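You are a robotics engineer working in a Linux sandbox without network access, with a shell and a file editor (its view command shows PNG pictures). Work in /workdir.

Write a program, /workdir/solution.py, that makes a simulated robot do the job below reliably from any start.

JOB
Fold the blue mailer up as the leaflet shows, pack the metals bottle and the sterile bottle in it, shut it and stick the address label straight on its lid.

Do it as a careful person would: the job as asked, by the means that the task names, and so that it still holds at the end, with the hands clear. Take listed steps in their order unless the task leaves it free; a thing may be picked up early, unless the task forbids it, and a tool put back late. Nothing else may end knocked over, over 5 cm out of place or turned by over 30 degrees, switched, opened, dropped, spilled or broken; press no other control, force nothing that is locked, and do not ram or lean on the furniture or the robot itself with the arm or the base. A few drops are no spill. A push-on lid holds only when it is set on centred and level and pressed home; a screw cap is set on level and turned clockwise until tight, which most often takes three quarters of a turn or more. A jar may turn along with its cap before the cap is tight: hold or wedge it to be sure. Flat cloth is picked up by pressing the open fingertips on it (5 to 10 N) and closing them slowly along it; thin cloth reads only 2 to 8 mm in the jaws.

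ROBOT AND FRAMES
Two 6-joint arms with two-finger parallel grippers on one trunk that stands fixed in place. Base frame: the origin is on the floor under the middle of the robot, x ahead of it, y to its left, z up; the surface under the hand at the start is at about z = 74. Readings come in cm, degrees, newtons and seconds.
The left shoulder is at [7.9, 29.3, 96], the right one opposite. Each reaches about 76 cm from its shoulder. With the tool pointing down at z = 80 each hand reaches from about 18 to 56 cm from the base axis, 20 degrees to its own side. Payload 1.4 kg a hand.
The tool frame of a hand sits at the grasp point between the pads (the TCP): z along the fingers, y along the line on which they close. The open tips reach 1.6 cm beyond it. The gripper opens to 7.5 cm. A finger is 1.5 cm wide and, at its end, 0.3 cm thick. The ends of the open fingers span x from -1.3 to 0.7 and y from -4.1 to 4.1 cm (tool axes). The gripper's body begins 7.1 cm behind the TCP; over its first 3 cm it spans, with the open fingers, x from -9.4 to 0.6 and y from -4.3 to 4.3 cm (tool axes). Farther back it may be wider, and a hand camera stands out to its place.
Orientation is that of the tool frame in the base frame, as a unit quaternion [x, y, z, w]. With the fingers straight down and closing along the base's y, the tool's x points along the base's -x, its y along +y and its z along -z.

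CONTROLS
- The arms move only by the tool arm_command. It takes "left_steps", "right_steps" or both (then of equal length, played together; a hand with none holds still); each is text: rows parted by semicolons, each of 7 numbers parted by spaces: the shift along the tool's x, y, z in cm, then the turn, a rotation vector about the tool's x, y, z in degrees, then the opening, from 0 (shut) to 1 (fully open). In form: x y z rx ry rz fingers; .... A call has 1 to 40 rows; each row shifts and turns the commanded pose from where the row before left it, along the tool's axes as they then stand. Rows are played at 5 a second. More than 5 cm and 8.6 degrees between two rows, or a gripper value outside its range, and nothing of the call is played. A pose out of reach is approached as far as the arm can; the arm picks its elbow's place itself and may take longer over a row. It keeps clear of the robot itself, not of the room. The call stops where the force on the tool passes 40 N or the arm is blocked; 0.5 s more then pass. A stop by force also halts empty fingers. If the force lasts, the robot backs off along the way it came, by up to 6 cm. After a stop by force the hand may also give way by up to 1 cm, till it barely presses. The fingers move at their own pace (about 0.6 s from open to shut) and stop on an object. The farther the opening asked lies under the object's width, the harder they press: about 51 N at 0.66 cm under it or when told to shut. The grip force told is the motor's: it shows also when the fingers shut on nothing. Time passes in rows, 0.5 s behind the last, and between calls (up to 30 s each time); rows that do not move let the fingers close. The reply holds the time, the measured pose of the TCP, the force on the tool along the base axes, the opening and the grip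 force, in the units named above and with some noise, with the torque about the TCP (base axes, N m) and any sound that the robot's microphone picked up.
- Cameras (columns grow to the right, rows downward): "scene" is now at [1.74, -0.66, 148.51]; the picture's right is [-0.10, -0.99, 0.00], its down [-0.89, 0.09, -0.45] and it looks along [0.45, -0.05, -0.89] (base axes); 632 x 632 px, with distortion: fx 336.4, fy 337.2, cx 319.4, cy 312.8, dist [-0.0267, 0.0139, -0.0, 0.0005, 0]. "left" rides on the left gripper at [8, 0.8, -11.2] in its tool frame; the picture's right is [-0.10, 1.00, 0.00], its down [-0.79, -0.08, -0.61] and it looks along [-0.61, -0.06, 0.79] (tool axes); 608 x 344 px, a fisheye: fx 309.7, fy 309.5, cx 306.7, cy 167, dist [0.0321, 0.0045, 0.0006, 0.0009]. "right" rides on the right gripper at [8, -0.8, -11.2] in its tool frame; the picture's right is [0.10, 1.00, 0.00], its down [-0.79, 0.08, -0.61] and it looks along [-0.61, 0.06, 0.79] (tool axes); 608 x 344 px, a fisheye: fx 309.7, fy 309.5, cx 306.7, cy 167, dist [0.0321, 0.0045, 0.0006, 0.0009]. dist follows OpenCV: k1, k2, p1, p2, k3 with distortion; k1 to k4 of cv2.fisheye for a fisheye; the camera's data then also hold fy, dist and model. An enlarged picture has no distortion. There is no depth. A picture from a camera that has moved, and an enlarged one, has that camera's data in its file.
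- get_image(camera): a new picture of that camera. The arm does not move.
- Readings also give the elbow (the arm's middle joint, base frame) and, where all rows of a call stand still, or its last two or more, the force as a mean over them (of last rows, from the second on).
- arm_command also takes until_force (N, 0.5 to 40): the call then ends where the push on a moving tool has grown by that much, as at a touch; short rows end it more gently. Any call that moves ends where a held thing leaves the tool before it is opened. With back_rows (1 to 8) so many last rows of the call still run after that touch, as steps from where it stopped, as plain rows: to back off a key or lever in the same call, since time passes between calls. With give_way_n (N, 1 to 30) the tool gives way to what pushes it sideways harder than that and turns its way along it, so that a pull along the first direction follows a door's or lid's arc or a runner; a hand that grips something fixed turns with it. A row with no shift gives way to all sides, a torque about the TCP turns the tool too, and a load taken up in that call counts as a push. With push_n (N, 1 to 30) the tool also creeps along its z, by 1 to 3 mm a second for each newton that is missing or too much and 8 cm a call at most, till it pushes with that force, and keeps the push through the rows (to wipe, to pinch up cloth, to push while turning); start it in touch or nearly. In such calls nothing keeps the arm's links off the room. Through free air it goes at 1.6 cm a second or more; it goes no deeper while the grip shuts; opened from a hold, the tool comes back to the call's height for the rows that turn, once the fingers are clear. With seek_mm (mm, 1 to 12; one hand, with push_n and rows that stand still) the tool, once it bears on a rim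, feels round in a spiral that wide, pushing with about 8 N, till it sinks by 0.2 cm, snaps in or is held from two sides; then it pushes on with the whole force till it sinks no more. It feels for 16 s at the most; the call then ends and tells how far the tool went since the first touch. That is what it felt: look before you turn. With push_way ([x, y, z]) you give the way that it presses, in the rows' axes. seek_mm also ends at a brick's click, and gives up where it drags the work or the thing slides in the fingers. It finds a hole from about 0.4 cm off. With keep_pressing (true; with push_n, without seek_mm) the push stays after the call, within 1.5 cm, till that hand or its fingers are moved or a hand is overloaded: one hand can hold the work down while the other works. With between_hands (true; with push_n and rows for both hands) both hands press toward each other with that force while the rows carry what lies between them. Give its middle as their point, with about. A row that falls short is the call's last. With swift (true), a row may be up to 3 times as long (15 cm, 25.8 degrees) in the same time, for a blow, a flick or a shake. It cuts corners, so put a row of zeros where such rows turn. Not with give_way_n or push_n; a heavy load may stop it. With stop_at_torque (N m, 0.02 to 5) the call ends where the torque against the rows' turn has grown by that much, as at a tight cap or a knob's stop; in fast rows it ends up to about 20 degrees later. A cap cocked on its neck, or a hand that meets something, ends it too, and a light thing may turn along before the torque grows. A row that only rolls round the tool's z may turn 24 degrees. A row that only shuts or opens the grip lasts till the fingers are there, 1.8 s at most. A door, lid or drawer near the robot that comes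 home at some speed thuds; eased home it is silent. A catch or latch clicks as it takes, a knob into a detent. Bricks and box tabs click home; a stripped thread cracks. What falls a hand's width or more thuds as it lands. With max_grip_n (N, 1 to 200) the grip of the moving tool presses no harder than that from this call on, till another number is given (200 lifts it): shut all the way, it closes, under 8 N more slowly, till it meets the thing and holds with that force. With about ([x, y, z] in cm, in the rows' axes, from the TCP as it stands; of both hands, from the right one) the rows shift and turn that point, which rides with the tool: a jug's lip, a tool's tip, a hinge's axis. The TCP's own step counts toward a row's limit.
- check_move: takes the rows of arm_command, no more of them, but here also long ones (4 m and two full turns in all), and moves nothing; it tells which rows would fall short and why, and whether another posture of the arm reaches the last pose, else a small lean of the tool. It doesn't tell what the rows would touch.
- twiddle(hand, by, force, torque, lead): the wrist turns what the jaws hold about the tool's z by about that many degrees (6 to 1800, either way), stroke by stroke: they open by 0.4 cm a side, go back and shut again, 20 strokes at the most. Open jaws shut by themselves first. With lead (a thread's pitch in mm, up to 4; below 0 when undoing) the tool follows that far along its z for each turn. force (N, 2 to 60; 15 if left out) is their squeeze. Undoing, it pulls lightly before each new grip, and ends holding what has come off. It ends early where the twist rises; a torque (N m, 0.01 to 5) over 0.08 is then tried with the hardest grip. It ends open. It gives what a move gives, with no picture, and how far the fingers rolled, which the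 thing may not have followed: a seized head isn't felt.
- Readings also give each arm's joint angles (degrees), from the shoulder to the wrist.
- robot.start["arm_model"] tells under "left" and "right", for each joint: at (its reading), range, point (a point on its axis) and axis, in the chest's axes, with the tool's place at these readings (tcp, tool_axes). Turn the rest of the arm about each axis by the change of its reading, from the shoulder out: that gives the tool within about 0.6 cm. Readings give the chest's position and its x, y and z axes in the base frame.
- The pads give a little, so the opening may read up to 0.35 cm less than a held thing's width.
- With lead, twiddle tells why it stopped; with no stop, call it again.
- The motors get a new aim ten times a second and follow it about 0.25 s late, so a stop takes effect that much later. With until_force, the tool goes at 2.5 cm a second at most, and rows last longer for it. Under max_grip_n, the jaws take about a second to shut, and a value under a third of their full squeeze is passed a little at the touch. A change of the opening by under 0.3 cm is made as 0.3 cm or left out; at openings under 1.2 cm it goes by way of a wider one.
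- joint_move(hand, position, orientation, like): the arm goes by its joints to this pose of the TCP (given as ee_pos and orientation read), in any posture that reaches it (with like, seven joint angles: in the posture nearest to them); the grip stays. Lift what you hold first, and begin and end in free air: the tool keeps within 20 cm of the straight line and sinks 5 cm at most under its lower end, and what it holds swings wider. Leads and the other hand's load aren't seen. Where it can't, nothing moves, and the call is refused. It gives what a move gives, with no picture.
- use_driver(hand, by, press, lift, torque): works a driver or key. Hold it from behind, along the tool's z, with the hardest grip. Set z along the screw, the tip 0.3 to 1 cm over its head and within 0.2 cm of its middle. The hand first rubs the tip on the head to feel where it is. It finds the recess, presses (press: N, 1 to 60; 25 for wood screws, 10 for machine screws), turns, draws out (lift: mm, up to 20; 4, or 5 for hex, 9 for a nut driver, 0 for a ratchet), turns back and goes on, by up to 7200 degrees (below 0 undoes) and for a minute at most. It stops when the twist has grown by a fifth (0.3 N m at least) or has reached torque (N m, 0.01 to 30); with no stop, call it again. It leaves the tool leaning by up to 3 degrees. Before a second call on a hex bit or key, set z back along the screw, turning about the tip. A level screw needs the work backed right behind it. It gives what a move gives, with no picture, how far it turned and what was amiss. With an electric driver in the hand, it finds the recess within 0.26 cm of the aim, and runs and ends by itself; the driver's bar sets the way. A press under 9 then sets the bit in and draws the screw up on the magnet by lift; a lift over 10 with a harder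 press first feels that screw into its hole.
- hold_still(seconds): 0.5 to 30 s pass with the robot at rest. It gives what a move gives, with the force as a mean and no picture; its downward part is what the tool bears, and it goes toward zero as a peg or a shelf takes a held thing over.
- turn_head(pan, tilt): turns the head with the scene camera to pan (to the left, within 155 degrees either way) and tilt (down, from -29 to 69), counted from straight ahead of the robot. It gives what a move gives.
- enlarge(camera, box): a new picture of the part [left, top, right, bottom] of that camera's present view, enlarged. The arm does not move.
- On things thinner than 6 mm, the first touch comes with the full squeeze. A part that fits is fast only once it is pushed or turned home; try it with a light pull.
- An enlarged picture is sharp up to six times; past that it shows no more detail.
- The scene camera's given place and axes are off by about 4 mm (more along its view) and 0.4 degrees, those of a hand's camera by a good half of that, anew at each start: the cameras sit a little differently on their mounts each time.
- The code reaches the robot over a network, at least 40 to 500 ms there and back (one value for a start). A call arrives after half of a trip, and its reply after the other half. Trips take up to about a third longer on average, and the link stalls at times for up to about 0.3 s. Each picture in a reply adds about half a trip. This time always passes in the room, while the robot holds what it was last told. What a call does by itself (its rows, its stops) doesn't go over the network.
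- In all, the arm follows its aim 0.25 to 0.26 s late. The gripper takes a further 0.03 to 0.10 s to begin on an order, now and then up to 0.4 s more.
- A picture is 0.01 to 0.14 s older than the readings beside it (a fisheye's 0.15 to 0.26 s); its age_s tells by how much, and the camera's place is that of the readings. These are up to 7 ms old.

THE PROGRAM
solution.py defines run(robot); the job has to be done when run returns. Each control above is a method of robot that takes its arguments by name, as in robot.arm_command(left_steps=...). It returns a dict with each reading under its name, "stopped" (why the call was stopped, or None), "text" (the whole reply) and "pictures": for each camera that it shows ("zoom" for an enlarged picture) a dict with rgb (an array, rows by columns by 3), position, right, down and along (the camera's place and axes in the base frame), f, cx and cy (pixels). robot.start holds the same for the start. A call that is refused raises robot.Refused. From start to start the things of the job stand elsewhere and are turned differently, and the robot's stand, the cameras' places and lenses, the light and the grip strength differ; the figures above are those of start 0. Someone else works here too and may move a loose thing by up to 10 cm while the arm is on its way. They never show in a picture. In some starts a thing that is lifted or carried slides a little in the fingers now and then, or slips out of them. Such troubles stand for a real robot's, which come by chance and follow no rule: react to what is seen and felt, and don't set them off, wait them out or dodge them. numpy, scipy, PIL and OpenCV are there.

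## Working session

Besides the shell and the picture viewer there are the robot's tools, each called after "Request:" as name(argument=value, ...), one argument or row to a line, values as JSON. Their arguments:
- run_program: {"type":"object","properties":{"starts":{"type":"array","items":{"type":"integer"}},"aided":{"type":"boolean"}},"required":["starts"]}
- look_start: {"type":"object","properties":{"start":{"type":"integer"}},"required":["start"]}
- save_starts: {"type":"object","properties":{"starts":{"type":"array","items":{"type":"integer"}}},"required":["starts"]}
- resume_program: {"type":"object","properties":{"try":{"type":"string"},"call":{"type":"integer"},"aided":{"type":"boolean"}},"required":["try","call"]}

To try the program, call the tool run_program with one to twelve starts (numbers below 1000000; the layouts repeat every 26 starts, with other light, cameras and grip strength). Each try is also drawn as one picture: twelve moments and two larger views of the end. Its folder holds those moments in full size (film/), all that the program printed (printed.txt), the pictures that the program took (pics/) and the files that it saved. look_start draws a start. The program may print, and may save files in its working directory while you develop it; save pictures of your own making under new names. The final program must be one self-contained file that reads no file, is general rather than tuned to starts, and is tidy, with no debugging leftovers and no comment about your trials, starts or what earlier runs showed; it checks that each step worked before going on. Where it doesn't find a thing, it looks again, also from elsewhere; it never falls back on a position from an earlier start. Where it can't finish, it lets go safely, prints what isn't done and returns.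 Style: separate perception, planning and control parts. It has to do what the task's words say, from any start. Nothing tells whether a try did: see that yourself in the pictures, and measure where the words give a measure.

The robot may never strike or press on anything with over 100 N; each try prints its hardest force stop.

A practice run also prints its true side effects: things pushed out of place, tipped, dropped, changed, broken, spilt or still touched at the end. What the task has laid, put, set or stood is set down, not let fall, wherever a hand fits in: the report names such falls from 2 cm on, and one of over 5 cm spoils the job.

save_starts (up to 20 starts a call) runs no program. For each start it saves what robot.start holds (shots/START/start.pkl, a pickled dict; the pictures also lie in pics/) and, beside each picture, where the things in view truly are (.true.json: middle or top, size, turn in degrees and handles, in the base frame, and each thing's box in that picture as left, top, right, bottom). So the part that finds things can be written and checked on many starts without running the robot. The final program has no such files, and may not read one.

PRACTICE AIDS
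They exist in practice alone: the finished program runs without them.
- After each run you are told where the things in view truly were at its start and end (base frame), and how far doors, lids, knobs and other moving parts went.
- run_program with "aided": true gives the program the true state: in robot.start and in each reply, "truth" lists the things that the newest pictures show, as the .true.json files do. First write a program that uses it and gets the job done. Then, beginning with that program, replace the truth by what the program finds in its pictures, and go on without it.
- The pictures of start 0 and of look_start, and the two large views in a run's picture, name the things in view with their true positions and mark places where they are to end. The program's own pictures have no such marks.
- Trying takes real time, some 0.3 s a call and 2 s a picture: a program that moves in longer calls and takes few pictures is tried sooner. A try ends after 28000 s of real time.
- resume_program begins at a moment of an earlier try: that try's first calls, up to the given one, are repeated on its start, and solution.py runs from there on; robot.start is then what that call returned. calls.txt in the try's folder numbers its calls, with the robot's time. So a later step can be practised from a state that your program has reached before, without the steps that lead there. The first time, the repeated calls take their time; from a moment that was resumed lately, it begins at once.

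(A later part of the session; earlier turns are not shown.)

```bash
cd /workdir && cat p/48_hands.py
```

```text
class Hands:
    """The moves that the job is made of. Each begins and ends in free air, unless it takes hold of something."""

    def __init__(self, body, scene):
        self.body, self.scene, self.arms = body, scene, body.arms

    # ---- Free air ----

    def travel(self, hand, aim, carrying=None, grip=Body.FULL_GRIP):
        """A move round whatever is in the way; carrying names a bottle that is in the hand."""
        arm, other = self.arms[hand], self.arms[OTHER[hand]]
        balls = np.vstack([card_balls(self.scene.mailer, 0.6), self.scene.bench.balls(carrying)])
        aim = within_reach(arm.chain, aim.with_gap(arm.aim.gap) if aim.gap is None else aim)
        route, _ = Surroundings(arm.chain, hand, other.chain, other.aim, balls).route(arm.aim.but(), aim, 4.5 if carrying else 2.5)
        self.body.move({hand: route}, speed=2 if carrying else 3.5, turn=5 if carrying else 7.5, grip=grip, free=not carrying)

    def go(self, aims):
        for hand, aim in aims.items():
            if np.linalg.norm(self.arms[hand].aim.tip - aim.tip) > 3:
                self.travel(hand, aim)

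    def rest(self, hands=HANDS):
        self.go({hand: rest_aim(hand, self.scene.mailer) for hand in hands})

    def park(self, out=0.0):
        self.go({hand: park_aim(hand, out) for hand in HANDS})

    def withdraw(self):
        """Lets go and backs off along the fingers, after a move that went wrong."""
        for hand, arm in self.arms.items():
            if arm.aim.tip[2] < TABLE + 16:
                aim = arm.actual.but(gap=min(JAW, arm.gap + 1.5))
                with contextlib.suppress(Trouble):
                    self.body.move({hand: aim}, rows=4)
                    self.body.move({hand: aim.but(3 * Z - 4 * aim.axes[:, 2])}, speed=1)

    def calibrate(self, hand):
        """Learns an arm's errors from its camera's pictures of the flat blank; gives their misfit in pixels."""
        arm, blank, sightings = self.arms[hand], self.scene.mailer, []
        for aim in sighting_aims(arm.chain, hand, blank, self.scene.bench.balls()):
            self.travel(hand, aim)
            sighting = Sighting(self.body.hand_view(hand), arm)
            if sighting.match(blank, arm.errors):
                sightings.append(sighting)
        self.scene.check_unmoved()
        if len(sightings) < 5:
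            raise Trouble('too few pictures show the blank')
        errors, misfits = fit_arm(blank, sightings)
        arm.believe(errors)
        return np.mean(misfits)

    # ---- Pressing and sliding ----

    def press(self, aims, force):
        """Stands fingertips, which are just over their aims, on the card and keeps them pressing."""
        self.body.move({hand: [aim, aim.but(push=-force * Z)] for hand, aim in aims.items()}, speed=0.5)
        for _ in range(2):
            self.body.move({hand: self.arms[hand].actual.but(gap=aim.gap, push=-force * Z) for hand, aim in aims.items()}, rows=2)

    def pin(self, aims, force, approach=PIN_APPROACH):
        """Holds the mailer down at each hand's aim; approach gives the shifts that lead there."""
        ways = {hand: shifted(self.scene.mailer, hand, aim, approach) for hand, aim in aims.items()}
        for hand, way in ways.items():
            self.travel(hand, way[0])
        self.scene.check_unmoved()
        self.body.move({hand: way[1:] for hand, way in ways.items()}, free=True)
        self.press(aims, force)
        self.scene.mailer = self.scene.mailer.resting_on('base')

    def unpin(self, hands, approach=PIN_APPROACH):
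        self.body.move({hand: shifted(self.scene.mailer, hand, self.arms[hand].aim, [(0, 0, 0), *approach[::-1]]) for hand in hands})

    def slide(self, stroke, path, force):
        """Drags the mailer along a path, as far as the stroke goes, with fingertips that press on it."""
        self.pin({hand: aims[0] for hand, aims in stroke.items()}, force)
        lifts = {hand: (self.arms[hand].aim.tip - aims[0].tip) * Z for hand, aims in stroke.items()}
        self.body.move({hand: dragging([aim.but(lifts[hand]) for aim in aims], force) for hand, aims in stroke.items()}, rows=3)
        self.scene.mailer = path[min(map(len, stroke.values())) - 1].resting_on('base')
        self.unpin(stroke)

    def touch_off(self, hand, aim, height=0.0):
        """How much too high the fingertips are read, as felt on a surface of that height under an aim."""
        low = aim.but(Z * (TABLE + height + standoff(aim.axes, Z) - aim.tip[2]))
        self.travel(hand, low.but(6 * Z))
        self.body.move({hand: low.but(1.2 * Z)}, free=True)
        self.body.move({hand: [low, low.but(-0.4 * Z, push=-3 * Z)]}, speed=0.4)
        excess = self.arms[hand].actual.tip[2] - low.tip[2]
        self.body.move({hand: low.but((excess + 1) * Z)}, speed=0.4)
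        return excess

    # ---- Folding ----

    def prise(self, plan, top):
        """Lifts the edge of a flat flap by tilting the hand so far."""
        hand, move, press = plan.hand, self.body.move, plan.press
        snug, rest = plan.span - 0.9, 0.45 * top
        self.travel(hand, plan.aim(-1, 0.6, 8))
        self.scene.check_unmoved()
        move({hand: plan.aim(-1, 0.6, 1)}, free=True)
        move({hand: [plan.aim(-1, 0.6), plan.aim(-1, 0.6, 0, 8, None, 0.4)]}, speed=0.3)
        pinching = ([plan.aim(-1, 0, 0, 8, snug, 0.4)] * 3
                    + [plan.aim(-1, 0, 0, force, snug, 3 / force) for force in np.linspace(8, press, 4)])
        tilting = ([plan.aim(-1, -0.3, 0, press, plan.shut, 3 / press)] * 2
                   + [plan.aim(tilt, -0.3, 0, press, plan.shut, max(0, 0.1 - tilt / 20)) for tilt in range(1, top + 1, 3)])
        easing = ([plan.aim(tilt, -0.3, 0, press, plan.shut, 0) for tilt in np.arange(top - 2, rest, -3)]
                  + [plan.aim(rest, -0.3, 0, press / 2, plan.shut, 0)])
        move({hand: pinching}, rows=1, grip=plan.grip)
        with contextlib.suppress(Stopped):
            move({hand: tilting}, rows=1, grip=plan.grip)
        move({hand: easing}, rows=1, grip=plan.grip)
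        wide = min(JAW, self.arms[hand].gap + 1.4)
        move({hand: plan.aim(rest, -0.3, 0, 0, wide)}, rows=4)
        move({hand: [plan.aim(rest, -0.3, 2, 0, wide), plan.aim(10, 0, 8, 0, wide)]})

    def push_round(self, fold, hand, excess=0.0):
        """Pushes a panel round its crease; the mailer has to be held."""
        mailer = self.scene.mailer
        before, forth, back, after = fold.in_reach(self.arms[hand].chain, mailer, hand).aims(mailer, hand)
        self.travel(hand, before[0])
        self.body.move({hand: [aim.but(excess * Z) for aim in before[1:]]}, free=True)
        self.body.follow(hand, [aim.but(excess * Z, push=aim.push) for aim in forth], lead=fold.lead, speed=fold.speed)
        self.body.move({hand: back + after}, speed=1.3)

    def raise_side(self, wall):
        """Curls a side wall up and pinches it double; the hand stays astride it, and the mailer has to be held."""
        hand, move, curl, double = wall.hand, self.body.move, wall.curl(), wall.double()
        outside = curl[0].but(wall.mailer.way(2 * wall.side, 0, 0))
        excess = self.touch_off(hand, outside)
        move({hand: outside.but(excess * Z)}, speed=0.4)
        self.body.follow(hand, [aim.but(excess * Z, push=aim.push) for aim in curl], lead=4, speed=1.2)
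        move({hand: double[0]}, rows=8)
        move({hand: double[1:]}, speed=0.65, grip=10)
        move({hand: double[-1].with_gap(0)}, rows=5, grip=7)
        move({hand: wall.mount()}, speed=0.6)

    def lock_side(self, wall):
        """Brings the inner wall of a raised side home and presses its tabs in; gives the number of clicks."""
        hand, other, move, pinch = wall.hand, OTHER[wall.hand], self.body.move, wall.pinch()
        on_top = self.arms[hand].actual.but(gap=self.arms[hand].aim.gap)
        self.travel(other, pinch[0].but(wall.mailer.way(0, -1, 2)))
        move({other: pinch[:4]}, speed=0.7)
        move({hand: shifted(wall.mailer, hand, on_top, [(0.3, 0, 0.6)])}, rows=3)
        move({other: pinch[4:]}, speed=0.5, grip=9)
        move({other: pinch[-1].with_gap(0)}, rows=4, grip=9)
        clicks = 0
        for force in (12, 20, 26, 31):
            if clicks < 2:
                move({hand: on_top.but(push=-force * Z)}, rows=4)
                clicks += self.body.heard('click')
        move({hand: on_top.but(push=-6 * Z), other: pinch[-1].with_gap(3.6)}, rows=5)
        move({other: self.arms[other].aim.but(-9 * pinch[-1].axes[:, 2])})
        move({hand: shifted(wall.mailer, hand, on_top, [(0, 0, 0.3), (1, 0, 1.5), (7, 0, 5)])})
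        return clicks

    def hold_lid(self, hand):
        """Takes the standing lid between the jaws, reaching over a wing that is still flat."""
        mailer = self.scene.mailer
        self.travel(hand, astride_lid(mailer, hand, 8, 3, 6))
        self.scene.check_unmoved()
        self.body.move({hand: astride_lid(mailer, hand, -2.2, 3, 6)}, free=True)
        self.body.move({hand: astride_lid(mailer, hand, -2.2, 0, 0)}, rows=6)

    def let_go_of_lid(self, hand):
        self.body.move({hand: astride_lid(self.scene.mailer, hand, -2.2, 3, 6)}, rows=5)
        self.body.move({hand: astride_lid(self.scene.mailer, hand, 8, 3, 6)})

    def pinch_wing(self, hand):
        """Takes a wing round its crease and holds it to the lid; the mailer has to be held till then."""
        mailer = self.scene.mailer
        aims = wing_wrap(mailer, hand)
        self.travel(hand, shifted(mailer, hand, aims[0], [(6, 1, 1)])[0])
        self.body.move({hand: aims[0]}, free=True)
        self.body.follow(hand, aims, lead=4, speed=1.2)
        self.body.move({hand: astride_lid(mailer, hand, -2.2, 0.7, 0.8, 5)}, rows=6)

    def let_go_of_wing(self, hand):
        aims = [aim.but(push=aim.push / 2) for aim in wing_wrap(self.scene.mailer, hand)[:-7:-1]]
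        self.body.move({hand: aims[0]}, rows=5)
        self.body.move({hand: aims + shifted(self.scene.mailer, hand, aims[-1], [(8, 0, 2)])}, speed=1.2)

    def shut(self, plan):
        hand, other, leading, pressing = plan.hand, OTHER[plan.hand], plan.leading(), plan.pressing()
        self.pin({other: backstop(plan.mailer, other)}, 16, BACKSTOP_APPROACH)
        self.travel(hand, leading[0].but(4 * Z))
        self.body.move({hand: leading[0]}, free=True)
        self.body.follow(hand, leading, lead=2, speed=1)
        for aim in pressing:
            self.body.move({hand: aim}, speed=0.5)
        self.body.move({hand: [pressing[-1].but(), pressing[-1].but(6 * Z)]}, speed=0.5)
        self.unpin([other], BACKSTOP_APPROACH)

    # ---- Bottles ----

    BOTTLE_GRIP = 18

    def carry(self, name, plan):
        """Takes a bottle where the hand's camera sees it, and sets it down at the plan's goal."""
        hand, move, bottles = plan.hand, self.body.move, self.scene.bench.bottles
        self.travel(hand, plan.taking(bottles[name])[0])
        seen = fit_bottle(self.body.hand_view(hand), name, bottles[name], 3, 20)
        if not seen:
            raise Trouble(f'the {name} is no longer where it was')
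        _, over, down = plan.taking(seen)
        move({hand: [over, down]}, speed=1)
        move({hand: down.with_gap(0)}, rows=7, grip=self.BOTTLE_GRIP)
        if not BOTTLE - 0.6 < self.arms[hand].gap < BOTTLE + 0.5:
            raise Trouble(f'the {name} was not gripped')
        setting = plan.setting()
        move({hand: down.but(4.3 * Z, gap=0)}, speed=1, grip=self.BOTTLE_GRIP)
        self.travel(hand, setting[0], name, self.BOTTLE_GRIP)
        move({hand: setting[1:-1]}, speed=1.2, grip=self.BOTTLE_GRIP)
        move({hand: setting[-1].but(push=-2 * Z)}, speed=0.4, grip=self.BOTTLE_GRIP)
        bottles[name] = plan.goal
        loose = self.arms[hand].actual.but(0.1 * Z, gap=BOTTLE + 1.2)
        move({hand: loose}, rows=4)
        move({hand: [loose.but(-5 * loose.axes[:, 2]), loose.but(Z - 11 * loose.axes[:, 2])]}, speed=1.2)

    # ---- Label ----

    def take_label(self, grip):
        hand, move, bench = grip.hand, self.body.move, self.scene.bench
        self.travel(hand, grip.taking(bench.feeder)[0].but(4 * Z))
        seen = fit_label(self.body.hand_view(hand), bench.feeder, FEEDER_TOP, turn=10)
        if not seen:
            raise Trouble('the label is no longer where it was')
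        before, under, closing, held = grip.taking(seen)
        move({hand: before}, free=True)
        move({hand: under}, speed=0.6)
        move({hand: [closing, held]}, rows=5)
        move({hand: grip.peeling(seen)}, speed=0.5)

    def lay_label(self, grip, mailer):
        """Lays the held label on the lid; the other hand holds it there while the fingers come off its glue."""
        hand, other, move, laying = grip.hand, OTHER[grip.hand], self.body.move, grip.laying(mailer)
        move({hand: laying[:2]}, speed=0.6)
        move({hand: laying[2:]}, speed=0.4)
        self.pin({other: on_label(mailer, other, 1.6)}, 14, LABEL_APPROACH)
        loose = grip.at(mailer, (LABEL_PLACE, -2.6, LID_TOP + 0.5), 2.2)
        move({hand: loose}, rows=6)
        move({hand: loose.but(mailer.way(0, -5, 0))}, speed=0.3)
        move({hand: loose.but(mailer.way(0, -5, 6))})

    def rub_label(self, hand):
        """Presses the label on, place by place, with a hand that already stands on it."""
        for v in (3.2, 0, -1.6, -3.2):
            here, aim = self.arms[hand].aim, on_label(self.scene.mailer, hand, v)
            self.body.move({hand: [here.but(), here.but(1.8 * Z), aim.but(1.8 * Z), aim] + [aim.but(push=-8 * Z)] * 2}, speed=0.6)
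        self.unpin([hand], LABEL_APPROACH)
```

```bash
cd /workdir && cat p/50_job.py
```

```text
# ======================================================================================================
# The job
# ======================================================================================================

BOTTLES = tuple(CAP_CHANNEL)
HEAD_TILT = 62


def both(parts, value):
    return {f'{hand} {part}': value for hand in HANDS for part in parts}


LID_RANGES = {'lid': (-18, 42), 'tuck': (-18, 110)} | both(['wing'], (-30, 110))


class Job:
    """The steps in their order. Each is checked with the cameras, and tried again if it didn't work."""

    def __init__(self, body):
        self.body, self.scene = body, Scene(body)
        self.hands, self.bench = Hands(body, self.scene), self.scene.bench
        self.chains = {hand: arm.chain for hand, arm in body.arms.items()}

    @property
    def mailer(self):
        return self.scene.mailer

    @property
    def angles(self):
        return self.scene.mailer.angles

    def expect(self, angles):
        self.scene.mailer = self.mailer.folded(angles)

    def steps(self):
        return {'finding the things': self.survey,
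                'laying the blank square': self.lay_out,
                'checking the arms against the blank': self.calibrate,
                'raising the front and back walls': self.raise_walls,
                'turning the ears in': self.fold_ears,
                'rolling the side walls': self.roll_sides,
                'folding the wings and the tuck flap': self.fold_lid_flaps,
                'packing the bottles': self.pack,
                'shutting the lid': self.shut,
                'sticking the label on': self.stick_label}

    def run(self):
        left = self.steps()
        try:
            for name, step in self.steps().items():
                step()
                del left[name]
        except Trouble as trouble:
            print(f'Stopped because {trouble}. Not done: {", ".join(left)}.')
            self.hands.withdraw()
        with contextlib.suppress(Trouble):
            self.hands.park()

    # ---- What the steps share ----

    def insist(self, fault, work, look, done, passable=None, tries=4):
        """Works and looks till the work is done; after the last try a passable result will do."""
        for _ in range(tries):
            if done():
                return
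            try:
                work()
            except Trouble:
                self.hands.withdraw()
            look()
        if not (passable or done)():
            raise Trouble(fault)

    def look(self, ranges=None, guesses=({},)):
        self.hands.rest()
        if self.scene.look(ranges, guesses) < 0.85:
            self.hands.park()
            self.scene.mailer = self.scene.finder(self.body.overview()).search(self.mailer, 25, 60)
            if self.scene.look(ranges, guesses) < 0.7:
                raise Trouble('the mailer does not look as it should')

    def find(self, *names):
        """Looks for things; for those that aren't seen at once, again with the head turned and the arms elsewhere."""
        for out, pan in ((0, 0), (10, 14), (10, -14)):
            self.hands.park(out)
            view = self.body.turn_head(pan, HEAD_TILT)
            names = [name for name in names if not self.scene.find(view, name)]
            if not names:
                break
        if pan:
            self.body.turn_head(0, HEAD_TILT)
        if names:
            raise Trouble(f'the {names[0]} is not to be seen')

    def hand_for(self, thing):
        return 'left' if thing.origin[1] > self.mailer.origin[1] else 'right'

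    def set_aside(self, name, card):
        bottle, others = self.bench.bottles[name], self.bench.balls(name)
        balls = np.vstack([others, card_balls(self.mailer, 0.6)])
        hand = self.hand_for(bottle)
        plan = plan_carry(self.chains[hand], hand, bottle, spots_aside(hand, bottle, self.bench, others, card), ASIDE_LEANS, balls)
        if not plan:
            raise Trouble(f'the {name} is out of reach')
        self.hands.carry(name, plan)

    def clear_away(self, path, needs):
        """Sets aside the bottles that are in the way of the mailer on a path, or of the hands' aims."""
        card = np.vstack([pose.cloud()[::3] for pose in path])
        for name in [name for name, bottle in self.bench.bottles.items() if not is_inside(self.mailer, bottle)]:
            self.insist(f'the {name} is in the way', lambda: self.set_aside(name, card), lambda: self.find(name),
                        lambda: not in_the_way(self.chains, self.bench.bottles[name], card, needs), lambda: True, tries=2)

    def make_room(self, needs, hands=HANDS, from_edge=6.0):
        """Moves the mailer and the bottles as a step needs it, and gives the hand that suits the step best.

        Needs gives the aims of the step for a mailer and a leading hand.
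        """
        start = self.mailer
        square = start.moved(*start.origin[:2], FACING) if abs(wrap(start.yaw - FACING)) > 10 else start
        places = {hand: best_place(self.chains, square, self.bench, needs(square, hand), from_edge) for hand in hands}
        hand = min(hands, key=lambda each: places[each][1])
        goal = places[hand][0]
        path = straight_path(start, goal.world(MIDDLE), wrap(goal.yaw - start.yaw))
        self.clear_away(path, needs(goal, hand))
        if np.abs(goal.pose - start.pose).max() > 1:
            self.hands.slide(sliding_stroke(path), path, 10)
            self.look()
        return hand

    # ---- Getting ready ----

    def survey(self):
        self.hands.park()
        self.scene.survey_bench(self.body.turn_head(0, HEAD_TILT))
        self.find('mailer', 'label', *BOTTLES)

    def lay_out(self):
        """Turns the blank's front wall to the robot, which takes a fingertip of each hand."""
        goal = best_place(self.chains, Mailer(40, 4, FACING), self.bench, {}, FRONT_ON_TABLE)[0]

        def work():
            slip = np.clip(0.4 * wrap(FACING - self.mailer.yaw), -12, 12)
            path = turning_path(self.mailer, goal.moved(*goal.origin[:2], FACING + slip), self.bench)
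            stroke = turning_stroke(self.chains, path, self.bench)
            self.clear_away(path, stroke)
            self.hands.slide(stroke, path, 9)

        def within(turn, shift):
            return lambda: abs(wrap(self.mailer.yaw - FACING)) < turn and np.linalg.norm(self.mailer.origin - goal.origin) < shift

        self.insist('the blank does not turn', work, self.look, within(7, 5), within(20, 12), tries=10)

    def calibrate(self):
        """Finds the head camera's error, and each arm's from its camera's pictures of the flat blank."""
        self.hands.park()
        self.scene.look()
        self.scene.calibrate_head()
        for hand in HANDS:
            misfits = []
            self.insist(f'the {hand} camera does not find the blank', lambda: misfits.append(self.hands.calibrate(hand)),
                        lambda: (self.hands.park(), self.scene.look()), lambda: min(misfits, default=9) < 1.0,
                        lambda: bool(misfits), tries=3)

    # ---- Folding ----

    def prise(self, flap, creases, hands, tops, enough, least, from_edge=6.0):
        """Lifts a flat flap till its creases keep so much of a bend that a finger gets under it."""
        tops = itertools.chain(tops, itertools.repeat(tops[-1]))

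        def work():
            top = next(tops)
            hand = self.make_room(lambda mailer, each: Prising(mailer, each, flap).needs(top), hands, from_edge)
            self.hands.prise(Prising(self.mailer, hand, flap), top)

        def lifted(angle):
            return lambda: sum(self.angles[name] for name in creases) >= angle

        self.insist(f'the {creases[0]} flap does not come up', work, lambda: self.look(dict.fromkeys(creases, (0, 36))),
                    lifted(enough), lifted(least), tries=6)

    def fold_wall(self, fold, enough, least, ear_angle=None):
        """Pushes the front or the back wall round; past upright its ears meet the side flaps and bend outward."""
        name, ears = fold.panel, [f'{fold.panel} ear']

        def work():
            hand = self.make_room(fold.needs)
            other, excess = OTHER[hand], 0.0
            if name == 'front' and self.angles[name] < 30:
                excess = self.hands.touch_off(hand, self.mailer.aim((SIDE[hand] * 5.5, -2, 0), attitude(hand, *fold.keys[0][3:]), 0), CARD)
                self.hands.rest([hand])
            self.hands.pin({other: fold.pin(self.mailer, other)}, fold.force, OPEN_APPROACH)
            self.hands.push_round(fold, hand, excess)
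            self.expect({name: max(rest_after(fold.keys[-1][0]), self.angles[name])} | (both(ears, ear_angle) if ear_angle else {}))
            self.hands.rest([hand])
            self.hands.unpin([other], OPEN_APPROACH)

        ranges = {name: (0, 110)} | both(ears, (-60, 30)) | ({'lid': (-18, 30)} | both(['wing'], (-18, 42)) if name == 'back' else {})
        self.insist(f'the {name} wall does not stay up', work, lambda: self.look(ranges),
                    lambda: self.angles[name] >= enough, lambda: self.angles[name] >= least)

    def raise_walls(self):
        self.prise('front', ['front'], HANDS, (25, 37), 13, 9, FRONT_ON_TABLE)
        if self.angles['back'] + self.angles['base'] < 14:
            hand = self.make_room(lambda mailer, each: {each: Prising(mailer, each, 'back ear').needs(34)[each]
                                                        + Prising(mailer, each, 'back').needs(49)[each]})
            self.prise('back ear', [f'{hand} back ear'], [hand], (36, 42), 9, 6)
            self.prise('back', ['back', 'base'], [hand], (49,), 14, 10)
        self.fold_wall(BACK_UP, 38, 30)
        self.fold_wall(FRONT_OVER, 83, 76, -36)
        self.fold_wall(BACK_OVER, 83, 76, -25)

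    def fold_ears(self):
        for hand in HANDS:
            self.fold_ears_of(hand)

    def fold_ears_of(self, hand):
        other, ears = OTHER[hand], {fold.name(hand): fold for fold in (BACK_EAR, FRONT_EAR)}

        def below(angle):
            return [name for name in ears if self.angles[name] < angle]

        def needs(mailer, _):
            return {hand: [aim for name in below(72) for aim in ears[name].needs(mailer, hand)[hand]], other: [base_pin(mailer, other)]}

        def work():
            self.make_room(needs, [hand])
            self.hands.pin({other: base_pin(self.mailer, other)}, 24)
            for name in below(72):
                self.hands.push_round(ears[name], hand)
                self.expect({name: 82})
            self.hands.unpin([other])

        ranges = dict.fromkeys(ears, (-30, 102)) | dict.fromkeys(('front', 'back'), (70, 100))
        self.insist(f'the {hand} ears do not stay in', work, lambda: self.look(ranges), lambda: not below(72), lambda: not below(55))

    def roll_sides(self):
        for hand in HANDS:
            self.roll_side(hand)

    def roll_side(self, hand):
        other, creases = OTHER[hand], [f'{hand} {part}' for part in ('inner', 'top', 'outer')]
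        locked, sprung, flat = (dict(zip(creases, angles)) for angles in ((87, 92, 90), (45, 40, 45), (10, 5, 0)))
        ears = {f'{hand} front ear': 90, f'{hand} back ear': 90}

        def work():
            self.prise('inner', creases[:2], [hand], (32,), 8, 6)
            self.make_room(lambda mailer, _: SideWall(mailer, hand).needs(), [hand])
            wall = SideWall(self.mailer, hand)
            self.hands.pin({other: base_pin(self.mailer, other)}, 24)
            self.hands.raise_side(wall)
            self.expect(dict(zip(creases, (65, 70, 90))))
            self.hands.unpin([other])
            self.hands.lock_side(wall)

        def done():
            return self.angles[creases[2]] > 78 and sum(self.angles[name] for name in creases) > 245

        self.insist(f'the {hand} wall does not lock', work,
                    lambda: self.look({creases[2]: (0, 96)}, [locked | ears, sprung, flat]), done)

    def fold_lid_flaps(self):
        wings = {hand: f'{hand} wing' for hand in HANDS}

        def work():
            hand = self.make_room(lid_flap_needs)
            other, hands = OTHER[hand], self.hands
            flat = self.angles[wings[other]] < 30
            if flat:
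                hands.hold_lid(other)
            else:
                hands.pin({hand: base_pin(self.mailer, hand, 2, 0)}, 20)
                hands.pinch_wing(other)
                hands.unpin([hand])
            if self.angles['tuck'] < 50:
                hands.push_round(TUCK, hand)
                self.expect({'tuck': 60})
            hands.pinch_wing(hand)
            if flat:
                hands.let_go_of_lid(other)
                hands.pinch_wing(other)
            for each in (other, hand):
                hands.let_go_of_wing(each)
            self.expect(both(['wing'], 95))

        def folded(wing, tuck):
            return lambda: min(self.angles[name] for name in wings.values()) >= wing and self.angles['tuck'] >= tuck

        self.insist("the lid's flaps do not stay in", work, lambda: self.look(LID_RANGES), folded(85, 50), folded(75, 35), tries=3)

    # ---- Packing, shutting and labelling ----

    def pack(self):
        self.find(*BOTTLES)
        hands = {self.hand_for(bottle) for bottle in self.bench.bottles.values()}

        def needs(mailer, hand):
            return {each: aims + packing_needs(mailer, each) * (each in hands) for each, aims in Shutting(mailer, hand).needs().items()}

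        self.make_room(needs)
        for name in sorted(BOTTLES, key=lambda name: np.linalg.norm(self.bench.bottles[name].origin - self.mailer.origin)):
            self.insist(f'the {name} is not in the mailer', lambda: self.pack_bottle(name), lambda: (self.find(*BOTTLES), self.scene.look()),
                        lambda: is_inside(self.mailer, self.bench.bottles[name]), tries=5)

    def pack_bottle(self, name):
        bottle, others = self.bench.bottles[name], self.bench.loose(name)
        hand = self.hand_for(bottle)
        slot = max((-SIDE[hand] * SLOT, SIDE[hand] * SLOT), key=lambda u: min(6, distance([self.mailer.world((u, 0, 1.5))], others)))
        plan = plan_carry(self.chains[hand], hand, bottle, spots_inside(self.mailer, hand, slot), PACKING_LEANS,
                          np.vstack([self.bench.balls(name), card_balls(self.mailer, 0.6)]))
        if plan:
            self.hands.carry(name, plan)
        else:
            self.set_aside(name, self.mailer.cloud())

    def shut(self):
        shut = {'lid': 90, 'tuck': 90, 'back': 90} | both(['wing'], 92)

        def work():
            hand = self.make_room(lambda mailer, each: Shutting(mailer, each).needs())
            self.hands.shut(Shutting(self.mailer, hand))
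            self.expect(shut)

        def look():
            self.look({'lid': (0, 92)}, [shut, shut | {'lid': 45, 'tuck': 65}])
            if self.angles['lid'] < 80:
                self.look(LID_RANGES | {'lid': (-18, 80)})

        self.insist('the lid does not stay shut', work, look, lambda: self.angles['lid'] >= 85)

    def stick_label(self):
        self.find('label')
        hand = self.hand_for(self.bench.feeder)
        taking = label_grip(self.chains[hand], hand, self.bench.feeder)
        laying = LabelGrip(hand, taking.heading, 22)
        self.make_room(lambda mailer, _: laying_needs(mailer, laying), [hand])
        self.hands.take_label(taking)
        self.hands.travel(hand, laying.laying(self.mailer)[0])
        self.hands.lay_label(laying, self.mailer)
        self.hands.rest([hand])
        self.hands.rub_label(OTHER[hand])


def run(robot):
    Job(Body(robot)).run()
```

```bash
cd /workdir && cat dev.py devtools.py r.sh b.sh lk.py
```

```text
# ---- dev harness ----
import re,pickle,json,time,traceback
np.set_printoptions(precision=1,suppress=True,linewidth=190)
NAMES={'front wall':'front','back wall':'back','lid':'lid','tuck flap':'tuck'}
for _h in HANDS: NAMES|={_h+' front ear':_h+' front ear',_h+' back ear':_h+' back ear',_h+' outer wall':_h+' outer',_h+' wall top':_h+' top',_h+' inner wall':_h+' inner',_h+' lid wing':_h+' wing'}
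ab=lambda k:''.join(w[0] for w in k.split()).upper() if ' ' in k else k
LOG=[]
def log(*a):
    LOG.append(' '.join(map(str,a)))
    with open('log.txt','a') as f: f.write(LOG[-1]+'\n')
    if LOUD: print(LOG[-1])
LOUD=False; DETAIL=()
class DevBody(Body):
    chk=False
    def __init__(s,robot,n=0):
        Body.__init__(s,robot); s.truth={}; s.n=n; s.note(robot.start)
    def note(s,r):
        for t in r.get('truth',[]): t['n']=s.n; s.truth[t['name'].replace('blue mailer ','')]=t
        T=s.truth
        if T.get('blue mailer',{}).get('n')!=s.n and all(T.get(k,{}).get('n')==s.n and T[k]['now']>80 for k in ('left wall top','right wall top')):
            l,r=(np.array(T[k]['centre']) for k in ('left wall top','right wall top')); T['blue mailer']=dict(centre=((l+r)/2).round(1).tolist(),yaw=round(np.degrees(np.arctan2(*(r-l)[1::-1]))),tilt=0,n=s.n)
    def call(s,c,**a):
        if c=='arm_command' and s.chk:
            t=s.robot.check_move(**{k:v for k,v in a.items() if k.endswith('steps')})['text']; s.n+=1
            if 'fall short' in t: log('  SHORT',s.n,re.sub(r'row [\d, ]+ \(','(',t)[:150])
        s.n+=1; r=Body.call(s,c,**a); s.note(r)
        if r.get('stopped'): log('  STOP',s.n,r['stopped'][:110])
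        h=[l for l in r.get('text','').split('\n') if l.startswith('heard')]
        if h: log('  SOUND',s.n,h[0][:100])
        if c=='arm_command' and any(f.name in DETAIL for f in traceback.extract_stack()): s.job.note()
        return r
    def reset(s,h):
        a=s.arms[h]; log('  RESET',s.n,h,(a.command-a.q-a.band).round(1)); Body.reset(s,h)
    def true(s):
        m=s.truth.get('blue mailer')
        return m and Mailer(*m['centre'][:2],m['yaw'],{NAMES[k]:t['now'] for k,t in s.truth.items() if k in NAMES})
_look=Scene.look
def dev_look(s,ranges=None,guesses=({},)):
    g=s.mailer; ov=_look(s,ranges,guesses); b=s.body; T=b.true(); m=s.mailer; T=T and (T.resting_on('back') if m.angles['base']>3 else T); ranges=ranges or {}
    stale={NAMES[k] for k,t in b.truth.items() if k in NAMES and t['n']!=b.n}
    pickle.dump(dict(pic={k:v for k,v in b.reply['pictures']['zoom'].items()},he=b.head_error,ob=s.other_blue,guess=(*g.origin[:2],g.yaw,g.angles),ranges=ranges,guesses=guesses,true=T and (*T.origin[:2],T.yaw,T.angles),stale=stale),open('look%04d.pkl'%b.n,'wb'))
    if T: log(' look#%d (%.1f %.1f %.0f)d%s%+.0f ov%.2f'%(b.n,*m.origin[:2],wrap(m.yaw),(m.origin-T.origin)[:2].round(1),wrap(m.yaw-T.yaw),ov),' '.join('%s=%.0f%s%s'%(ab(k),T.angles[k],'?'*(k in stale),'(%.0f)'%m.angles[k] if abs(m.angles[k]-T.angles[k])>4 else '') for k in PANELS if abs(m.angles[k]-T.angles[k])>8 and k not in stale or (k in ranges and max(abs(T.angles[k]),abs(m.angles[k]))>1.5)))
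    else: log(' look#%d (%.1f %.1f %.0f) ov%.2f'%(b.n,*m.origin[:2],wrap(m.yaw),ov),' '.join('%s=%.0f'%(ab(k),m.angles[k]) for k in ranges))
    b.job.save(); return ov
Scene.look=dev_look
_stray=MailerFinder.stray
def dev_stray(s,m):
    r=_stray(s,m)
    if r>.03: log('  stray %.2f'%r)
    return r
MailerFinder.stray=dev_stray
_find=Scene.find
def dev_find(s,view,name):
    ok=_find(s,view,name)
    if name!='mailer':
        f=s.bench.feeder if name=='label' else s.bench.bottles.get(name); t=s.body.truth.get('address label' if name=='label' else name)
        log(' find#%d'%s.body.n,name[:7],f.pose.round() if ok else 'NOT FOUND',*(('d',f.origin[:2]-t['centre'][:2],round(wrap(f.yaw-t['yaw']))) if ok and t else ()))
        s.body.job.save()
    return ok
Scene.find=dev_find
def _traced(cls,name,show):
    f=getattr(cls,name)
    def g(s,*a,**k):
        n=s.body.n
        try: r=f(s,*a,**k)
        except Trouble as e: log('  !%s#%d-%d: %s'%(name,n,s.body.n,str(e)[:80])); raise
        if show: log(' %s#%d-%d'%(name,n,s.body.n),show(s,r,*a))
        return r
    setattr(cls,name,g)
for _n,_f in dict(calibrate=lambda s,r,h:'%s %.2f %s %s'%(h,r,s.arms[h].errors.offset,s.arms[h].errors.base),slide=lambda s,r,st,p,f:'%d/%d -> %s'%(len(next(iter(st.values()))),len(p),s.scene.mailer.pose.round()),
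    prise=lambda s,r,p,t:'%s %d'%(p.hand,t),push_round=lambda s,r,f,h,e=0:'%s %s %.1f'%(h,f.panel,e),lock_side=lambda s,r,w:'%s clicks %d'%(w.hand,r),
    carry=lambda s,r,n,p:'%s %s %s -> %s'%(n[:7],p.hand,p.grip,p.goal.pose.round()),shut=lambda s,r,p:p.hand,pin=None,raise_side=None,pinch_wing=None,hold_lid=None,take_label=lambda s,r,g:(g.heading,g.pitch),lay_label=None,touch_off=None).items(): _traced(Hands,_n,_f)
for _n in ('set_aside','make_room'): _traced(Job,_n,None)
_route=Surroundings.route
def dev_route(s,a,b,wanted=2.5):
    r,lack=_route(s,a,b,wanted); c=s.clearance(b)
    if lack>.3 or c<.3: log('  LACK',s.hand,round(lack,1),b.tip.round(),round(s.clearance(a),1),round(c,1))
    return r,lack
Surroundings.route=dev_route
class DevJob(Job):
    on=()
    def __init__(s,b): Job.__init__(s,b); b.job=s
    def save(s):
        b=s.body; m=s.mailer; B=s.bench
        json.dump(dict(E={h:a.errors.values.tolist() for h,a in b.arms.items()},bands={h:[a.bands[1].tolist(),a.bands[-1].tolist()] for h,a in b.arms.items()},he=b.head_error.tolist(),m=[*m.origin[:2],m.yaw,m.angles],
            edge=B.edge,ob=s.scene.other_blue.round(1).tolist(),leaflet=B.leaflet.tolist(),feeder=B.feeder and B.feeder.pose.tolist(),bottles={k:v.pose.tolist() for k,v in B.bottles.items()},gap={h:a.aim.gap for h,a in b.arms.items()},n=b.n),open('state%04d.json'%b.n,'w'),default=float)
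    def load(s,S):
        b=s.body; B=s.bench; b.head_error=np.array(S['he']); s.scene.mailer=Mailer(*S['m'])
        B.edge=S['edge']; B.leaflet=np.reshape(S['leaflet'],(-1,3)); B.feeder=S['feeder'] and Frame(*S['feeder']); B.bottles={k:Frame(*v) for k,v in S['bottles'].items()}
        for h,a in b.arms.items(): a.believe(Errors(S['E'][h])); a.bands={1:np.array(S['bands'][h][0]),-1:np.array(S['bands'][h][1])}; Body.reset(b,h)
        v=b.turn_head(0,62); s.scene.other_blue=np.reshape(S['ob'],(-1,3)) if 'ob' in S else find_leaflet(View(b.head_picture))[1]
    def note(s,t=''):
        m=s.mailer; b=s.body; T=b.true(); st=[f.name for f in traceback.extract_stack() if f.name in DETAIL]
        log('   %d'%b.n,t,*['%s%s%.1f F%s'%(h[0].upper(),m.local(a.actual.tip).round(1),a.gap,(a.force@m.axes).round(0)) for h,a in b.arms.items() if a.actual.tip[2]<90],
            *(['|',m.local(T.origin)[:2].round(1),round(wrap(T.yaw-m.yaw)),*['%s=%.0f%s'%(ab(NAMES[k]),t['now'],'?'*(t['n']!=b.n)) for k,t in sorted(b.truth.items()) if k in NAMES and abs(t['now'])>1.5 and any(o in NAMES[k] for o in s.on)]] if T else []))
    def play(s,first=0,last=99):
        for i,(name,step) in enumerate(s.steps().items()):
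            if first<=i<=last:
                t0=time.process_time(); n=s.body.n; log('==',i,name)
                try: step()
                except Trouble as e: print('GAVE UP',i,name,'#%d'%s.body.n,e); log('GAVE UP',e); s.hands.withdraw(); break
                except Exception: print(traceback.format_exc()[-900:]); break
                s.save(); log('   done #%d t%.0f cpu%.0f'%(s.body.n,s.body.reply.get('time',0),time.process_time()-t0))
        else: print('THROUGH #%d'%s.body.n)
def begin(robot,S=None):
    j=DevJob(DevBody(robot,S['n'] if S else 0))
    if S: j.load(S)
    return j
def near(chain,hand,aim,m,other=None,deep=2.5):
    res=[]; balls=arm_balls(chain,aim,hand); gap=aim.gap or 0
    sets=[(k,m.placed(k,P),0) for k,P in SCATTER.items()]
    if other: ob=arm_balls(other[0],other[1],OTHER[hand]); sets+=[('other',gripper_points(other[1].with_gap(other[1].gap or 0)),0),('otherarm',ob[:,:3],ob[:,3])]
    for k,P,r in sets:
        x,y,z=((P-aim.tip)@aim.axes).T; d=-z; y=abs(y); t=np.maximum(.22+.177*d,.75+.387*(d-3))
        f=np.max([x-.6,(-.6-.93*d-x)*.73,-9.4-x,gap/2-y,(y-gap/2-t)*.95,deep-d,d-8.7],0)-r; f=np.where(d>deep,f,9)
        b=np.max([x-.6,-9.4-x,y-4.5,8.7-d,d-12],0)-r; D=cdist(balls[:,:3],P)-r-balls[:,3:]
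        res+=[(f.min(),'finger/'+k),(b.min(),'body/'+k),(D.min(),('cam' if D.min(1).argmin() in(3,4,5) else 'arm')+'/'+k)]
    G=gripper_points(aim.with_gap(gap))[6:]; res+=[(G[:,2].min()-TABLE,'table'),((balls[:,2]-balls[:,3]).min()-TABLE,'arm/table')]
    r=min(res); return '%.1f %s j%.0f'%(r[0],r[1].replace('left ','L').replace('right ','R'),room(chain,aim))
def check(b,**ways):
    args={}
    for h,way in ways.items():
        p,R=b.arms[h].sent; rows=[]
        for aim in way:
            c=aim.tcp-b.arms[h].errors.base; a=b.arms[h]; q=a.chain.closed_form(c,aim.axes)[0]; c,A=a.chain.pose(q-a.slack(q,0))
            rows.append(' '.join('%.3f'%x for x in [*(R.T@(c-p)),*rotvec_of(R.T@A),(aim.gap or 0)/7.5])); p,R=c,A
        args[h+'_steps']=';'.join(rows)
    t=b.robot.check_move(**args)['text']
    return re.sub(r'\s+',' ',t)[:130] if 'fall short' in t else 'ok'
def gap2(b,L,R):
    A=arm_balls(b.arms['left'].chain,L,'left'); B=arm_balls(b.arms['right'].chain,R,'right'); A=np.vstack([A,np.c_[gripper_points(L),np.zeros(30)]]); B=np.vstack([B,np.c_[gripper_points(R),np.zeros(30)]])
    D=cdist(A[:,:3],B[:,:3])-A[:,3:]-B[:,3]; return '%.1f%s g%.1f'%(D[:19,:19].min(),tuple(map(int,np.unravel_index(D[:19,:19].argmin(),(19,19)))),D.min())
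#!/bin/bash
# r.sh first last [run call] [python lines run before play]
S=None; [ -n "$3" ] && S=$(sed 's/null/None/g' $(ls -d runs/$3*|head -1)/state$(printf %04d $4).json)
printf 'S=%s\ndef run(robot):\n    global LOUD,DETAIL\n    j=begin(robot,S); b=j.body\n    %s\n    j.play(%s,%s)\n' "$S" "${5:-pass}" $1 $2 > exp/_r.py; ./b.sh exp/_r.py
#!/bin/bash
cat p/[0-9]*.py dev.py "$@" > solution.py; python3 -m py_compile solution.py; date
exec(open('off.py').read())
import sys
ab=lambda k:''.join(w[0] for w in k.split()).upper() if ' ' in k else k
def load(run,n):
    d=pickle.load(open(glob.glob(f'runs/{run}*/look{n:04d}.pkl')[0],'rb')); d['view']=View(d['pic'],np.array(d['he'])); return d
def refit(d,ranges=None):
    f=MailerFinder(d['view'],d.get('ob',np.zeros((0,3)))); g=Mailer(*d['guess']); return max((f.fit(g.folded(a),ranges or d['ranges']) for a in d['guesses']),key=lambda x:x[1])
def diff(d,m,lim=4):
    T=d['true'][3]; return ' '.join('%s=%.0f%s(%.0f)'%(ab(k),T.get(k,0),'?'*(k in d['stale']),m.angles[k]) for k in PANELS if abs(m.angles[k]-T.get(k,0))>lim)
if __name__=='__main__':
    ims=[]
    for n in sys.argv[2:]:
        d=load(sys.argv[1],int(n)); m,ov=refit(d); print(n,round(ov,2),m.pose.round(1),d['true'] and diff(d,m)); ims.append(draw(d['view'],m,w=480))
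    sheet(ims,min(3,len(ims)))
```

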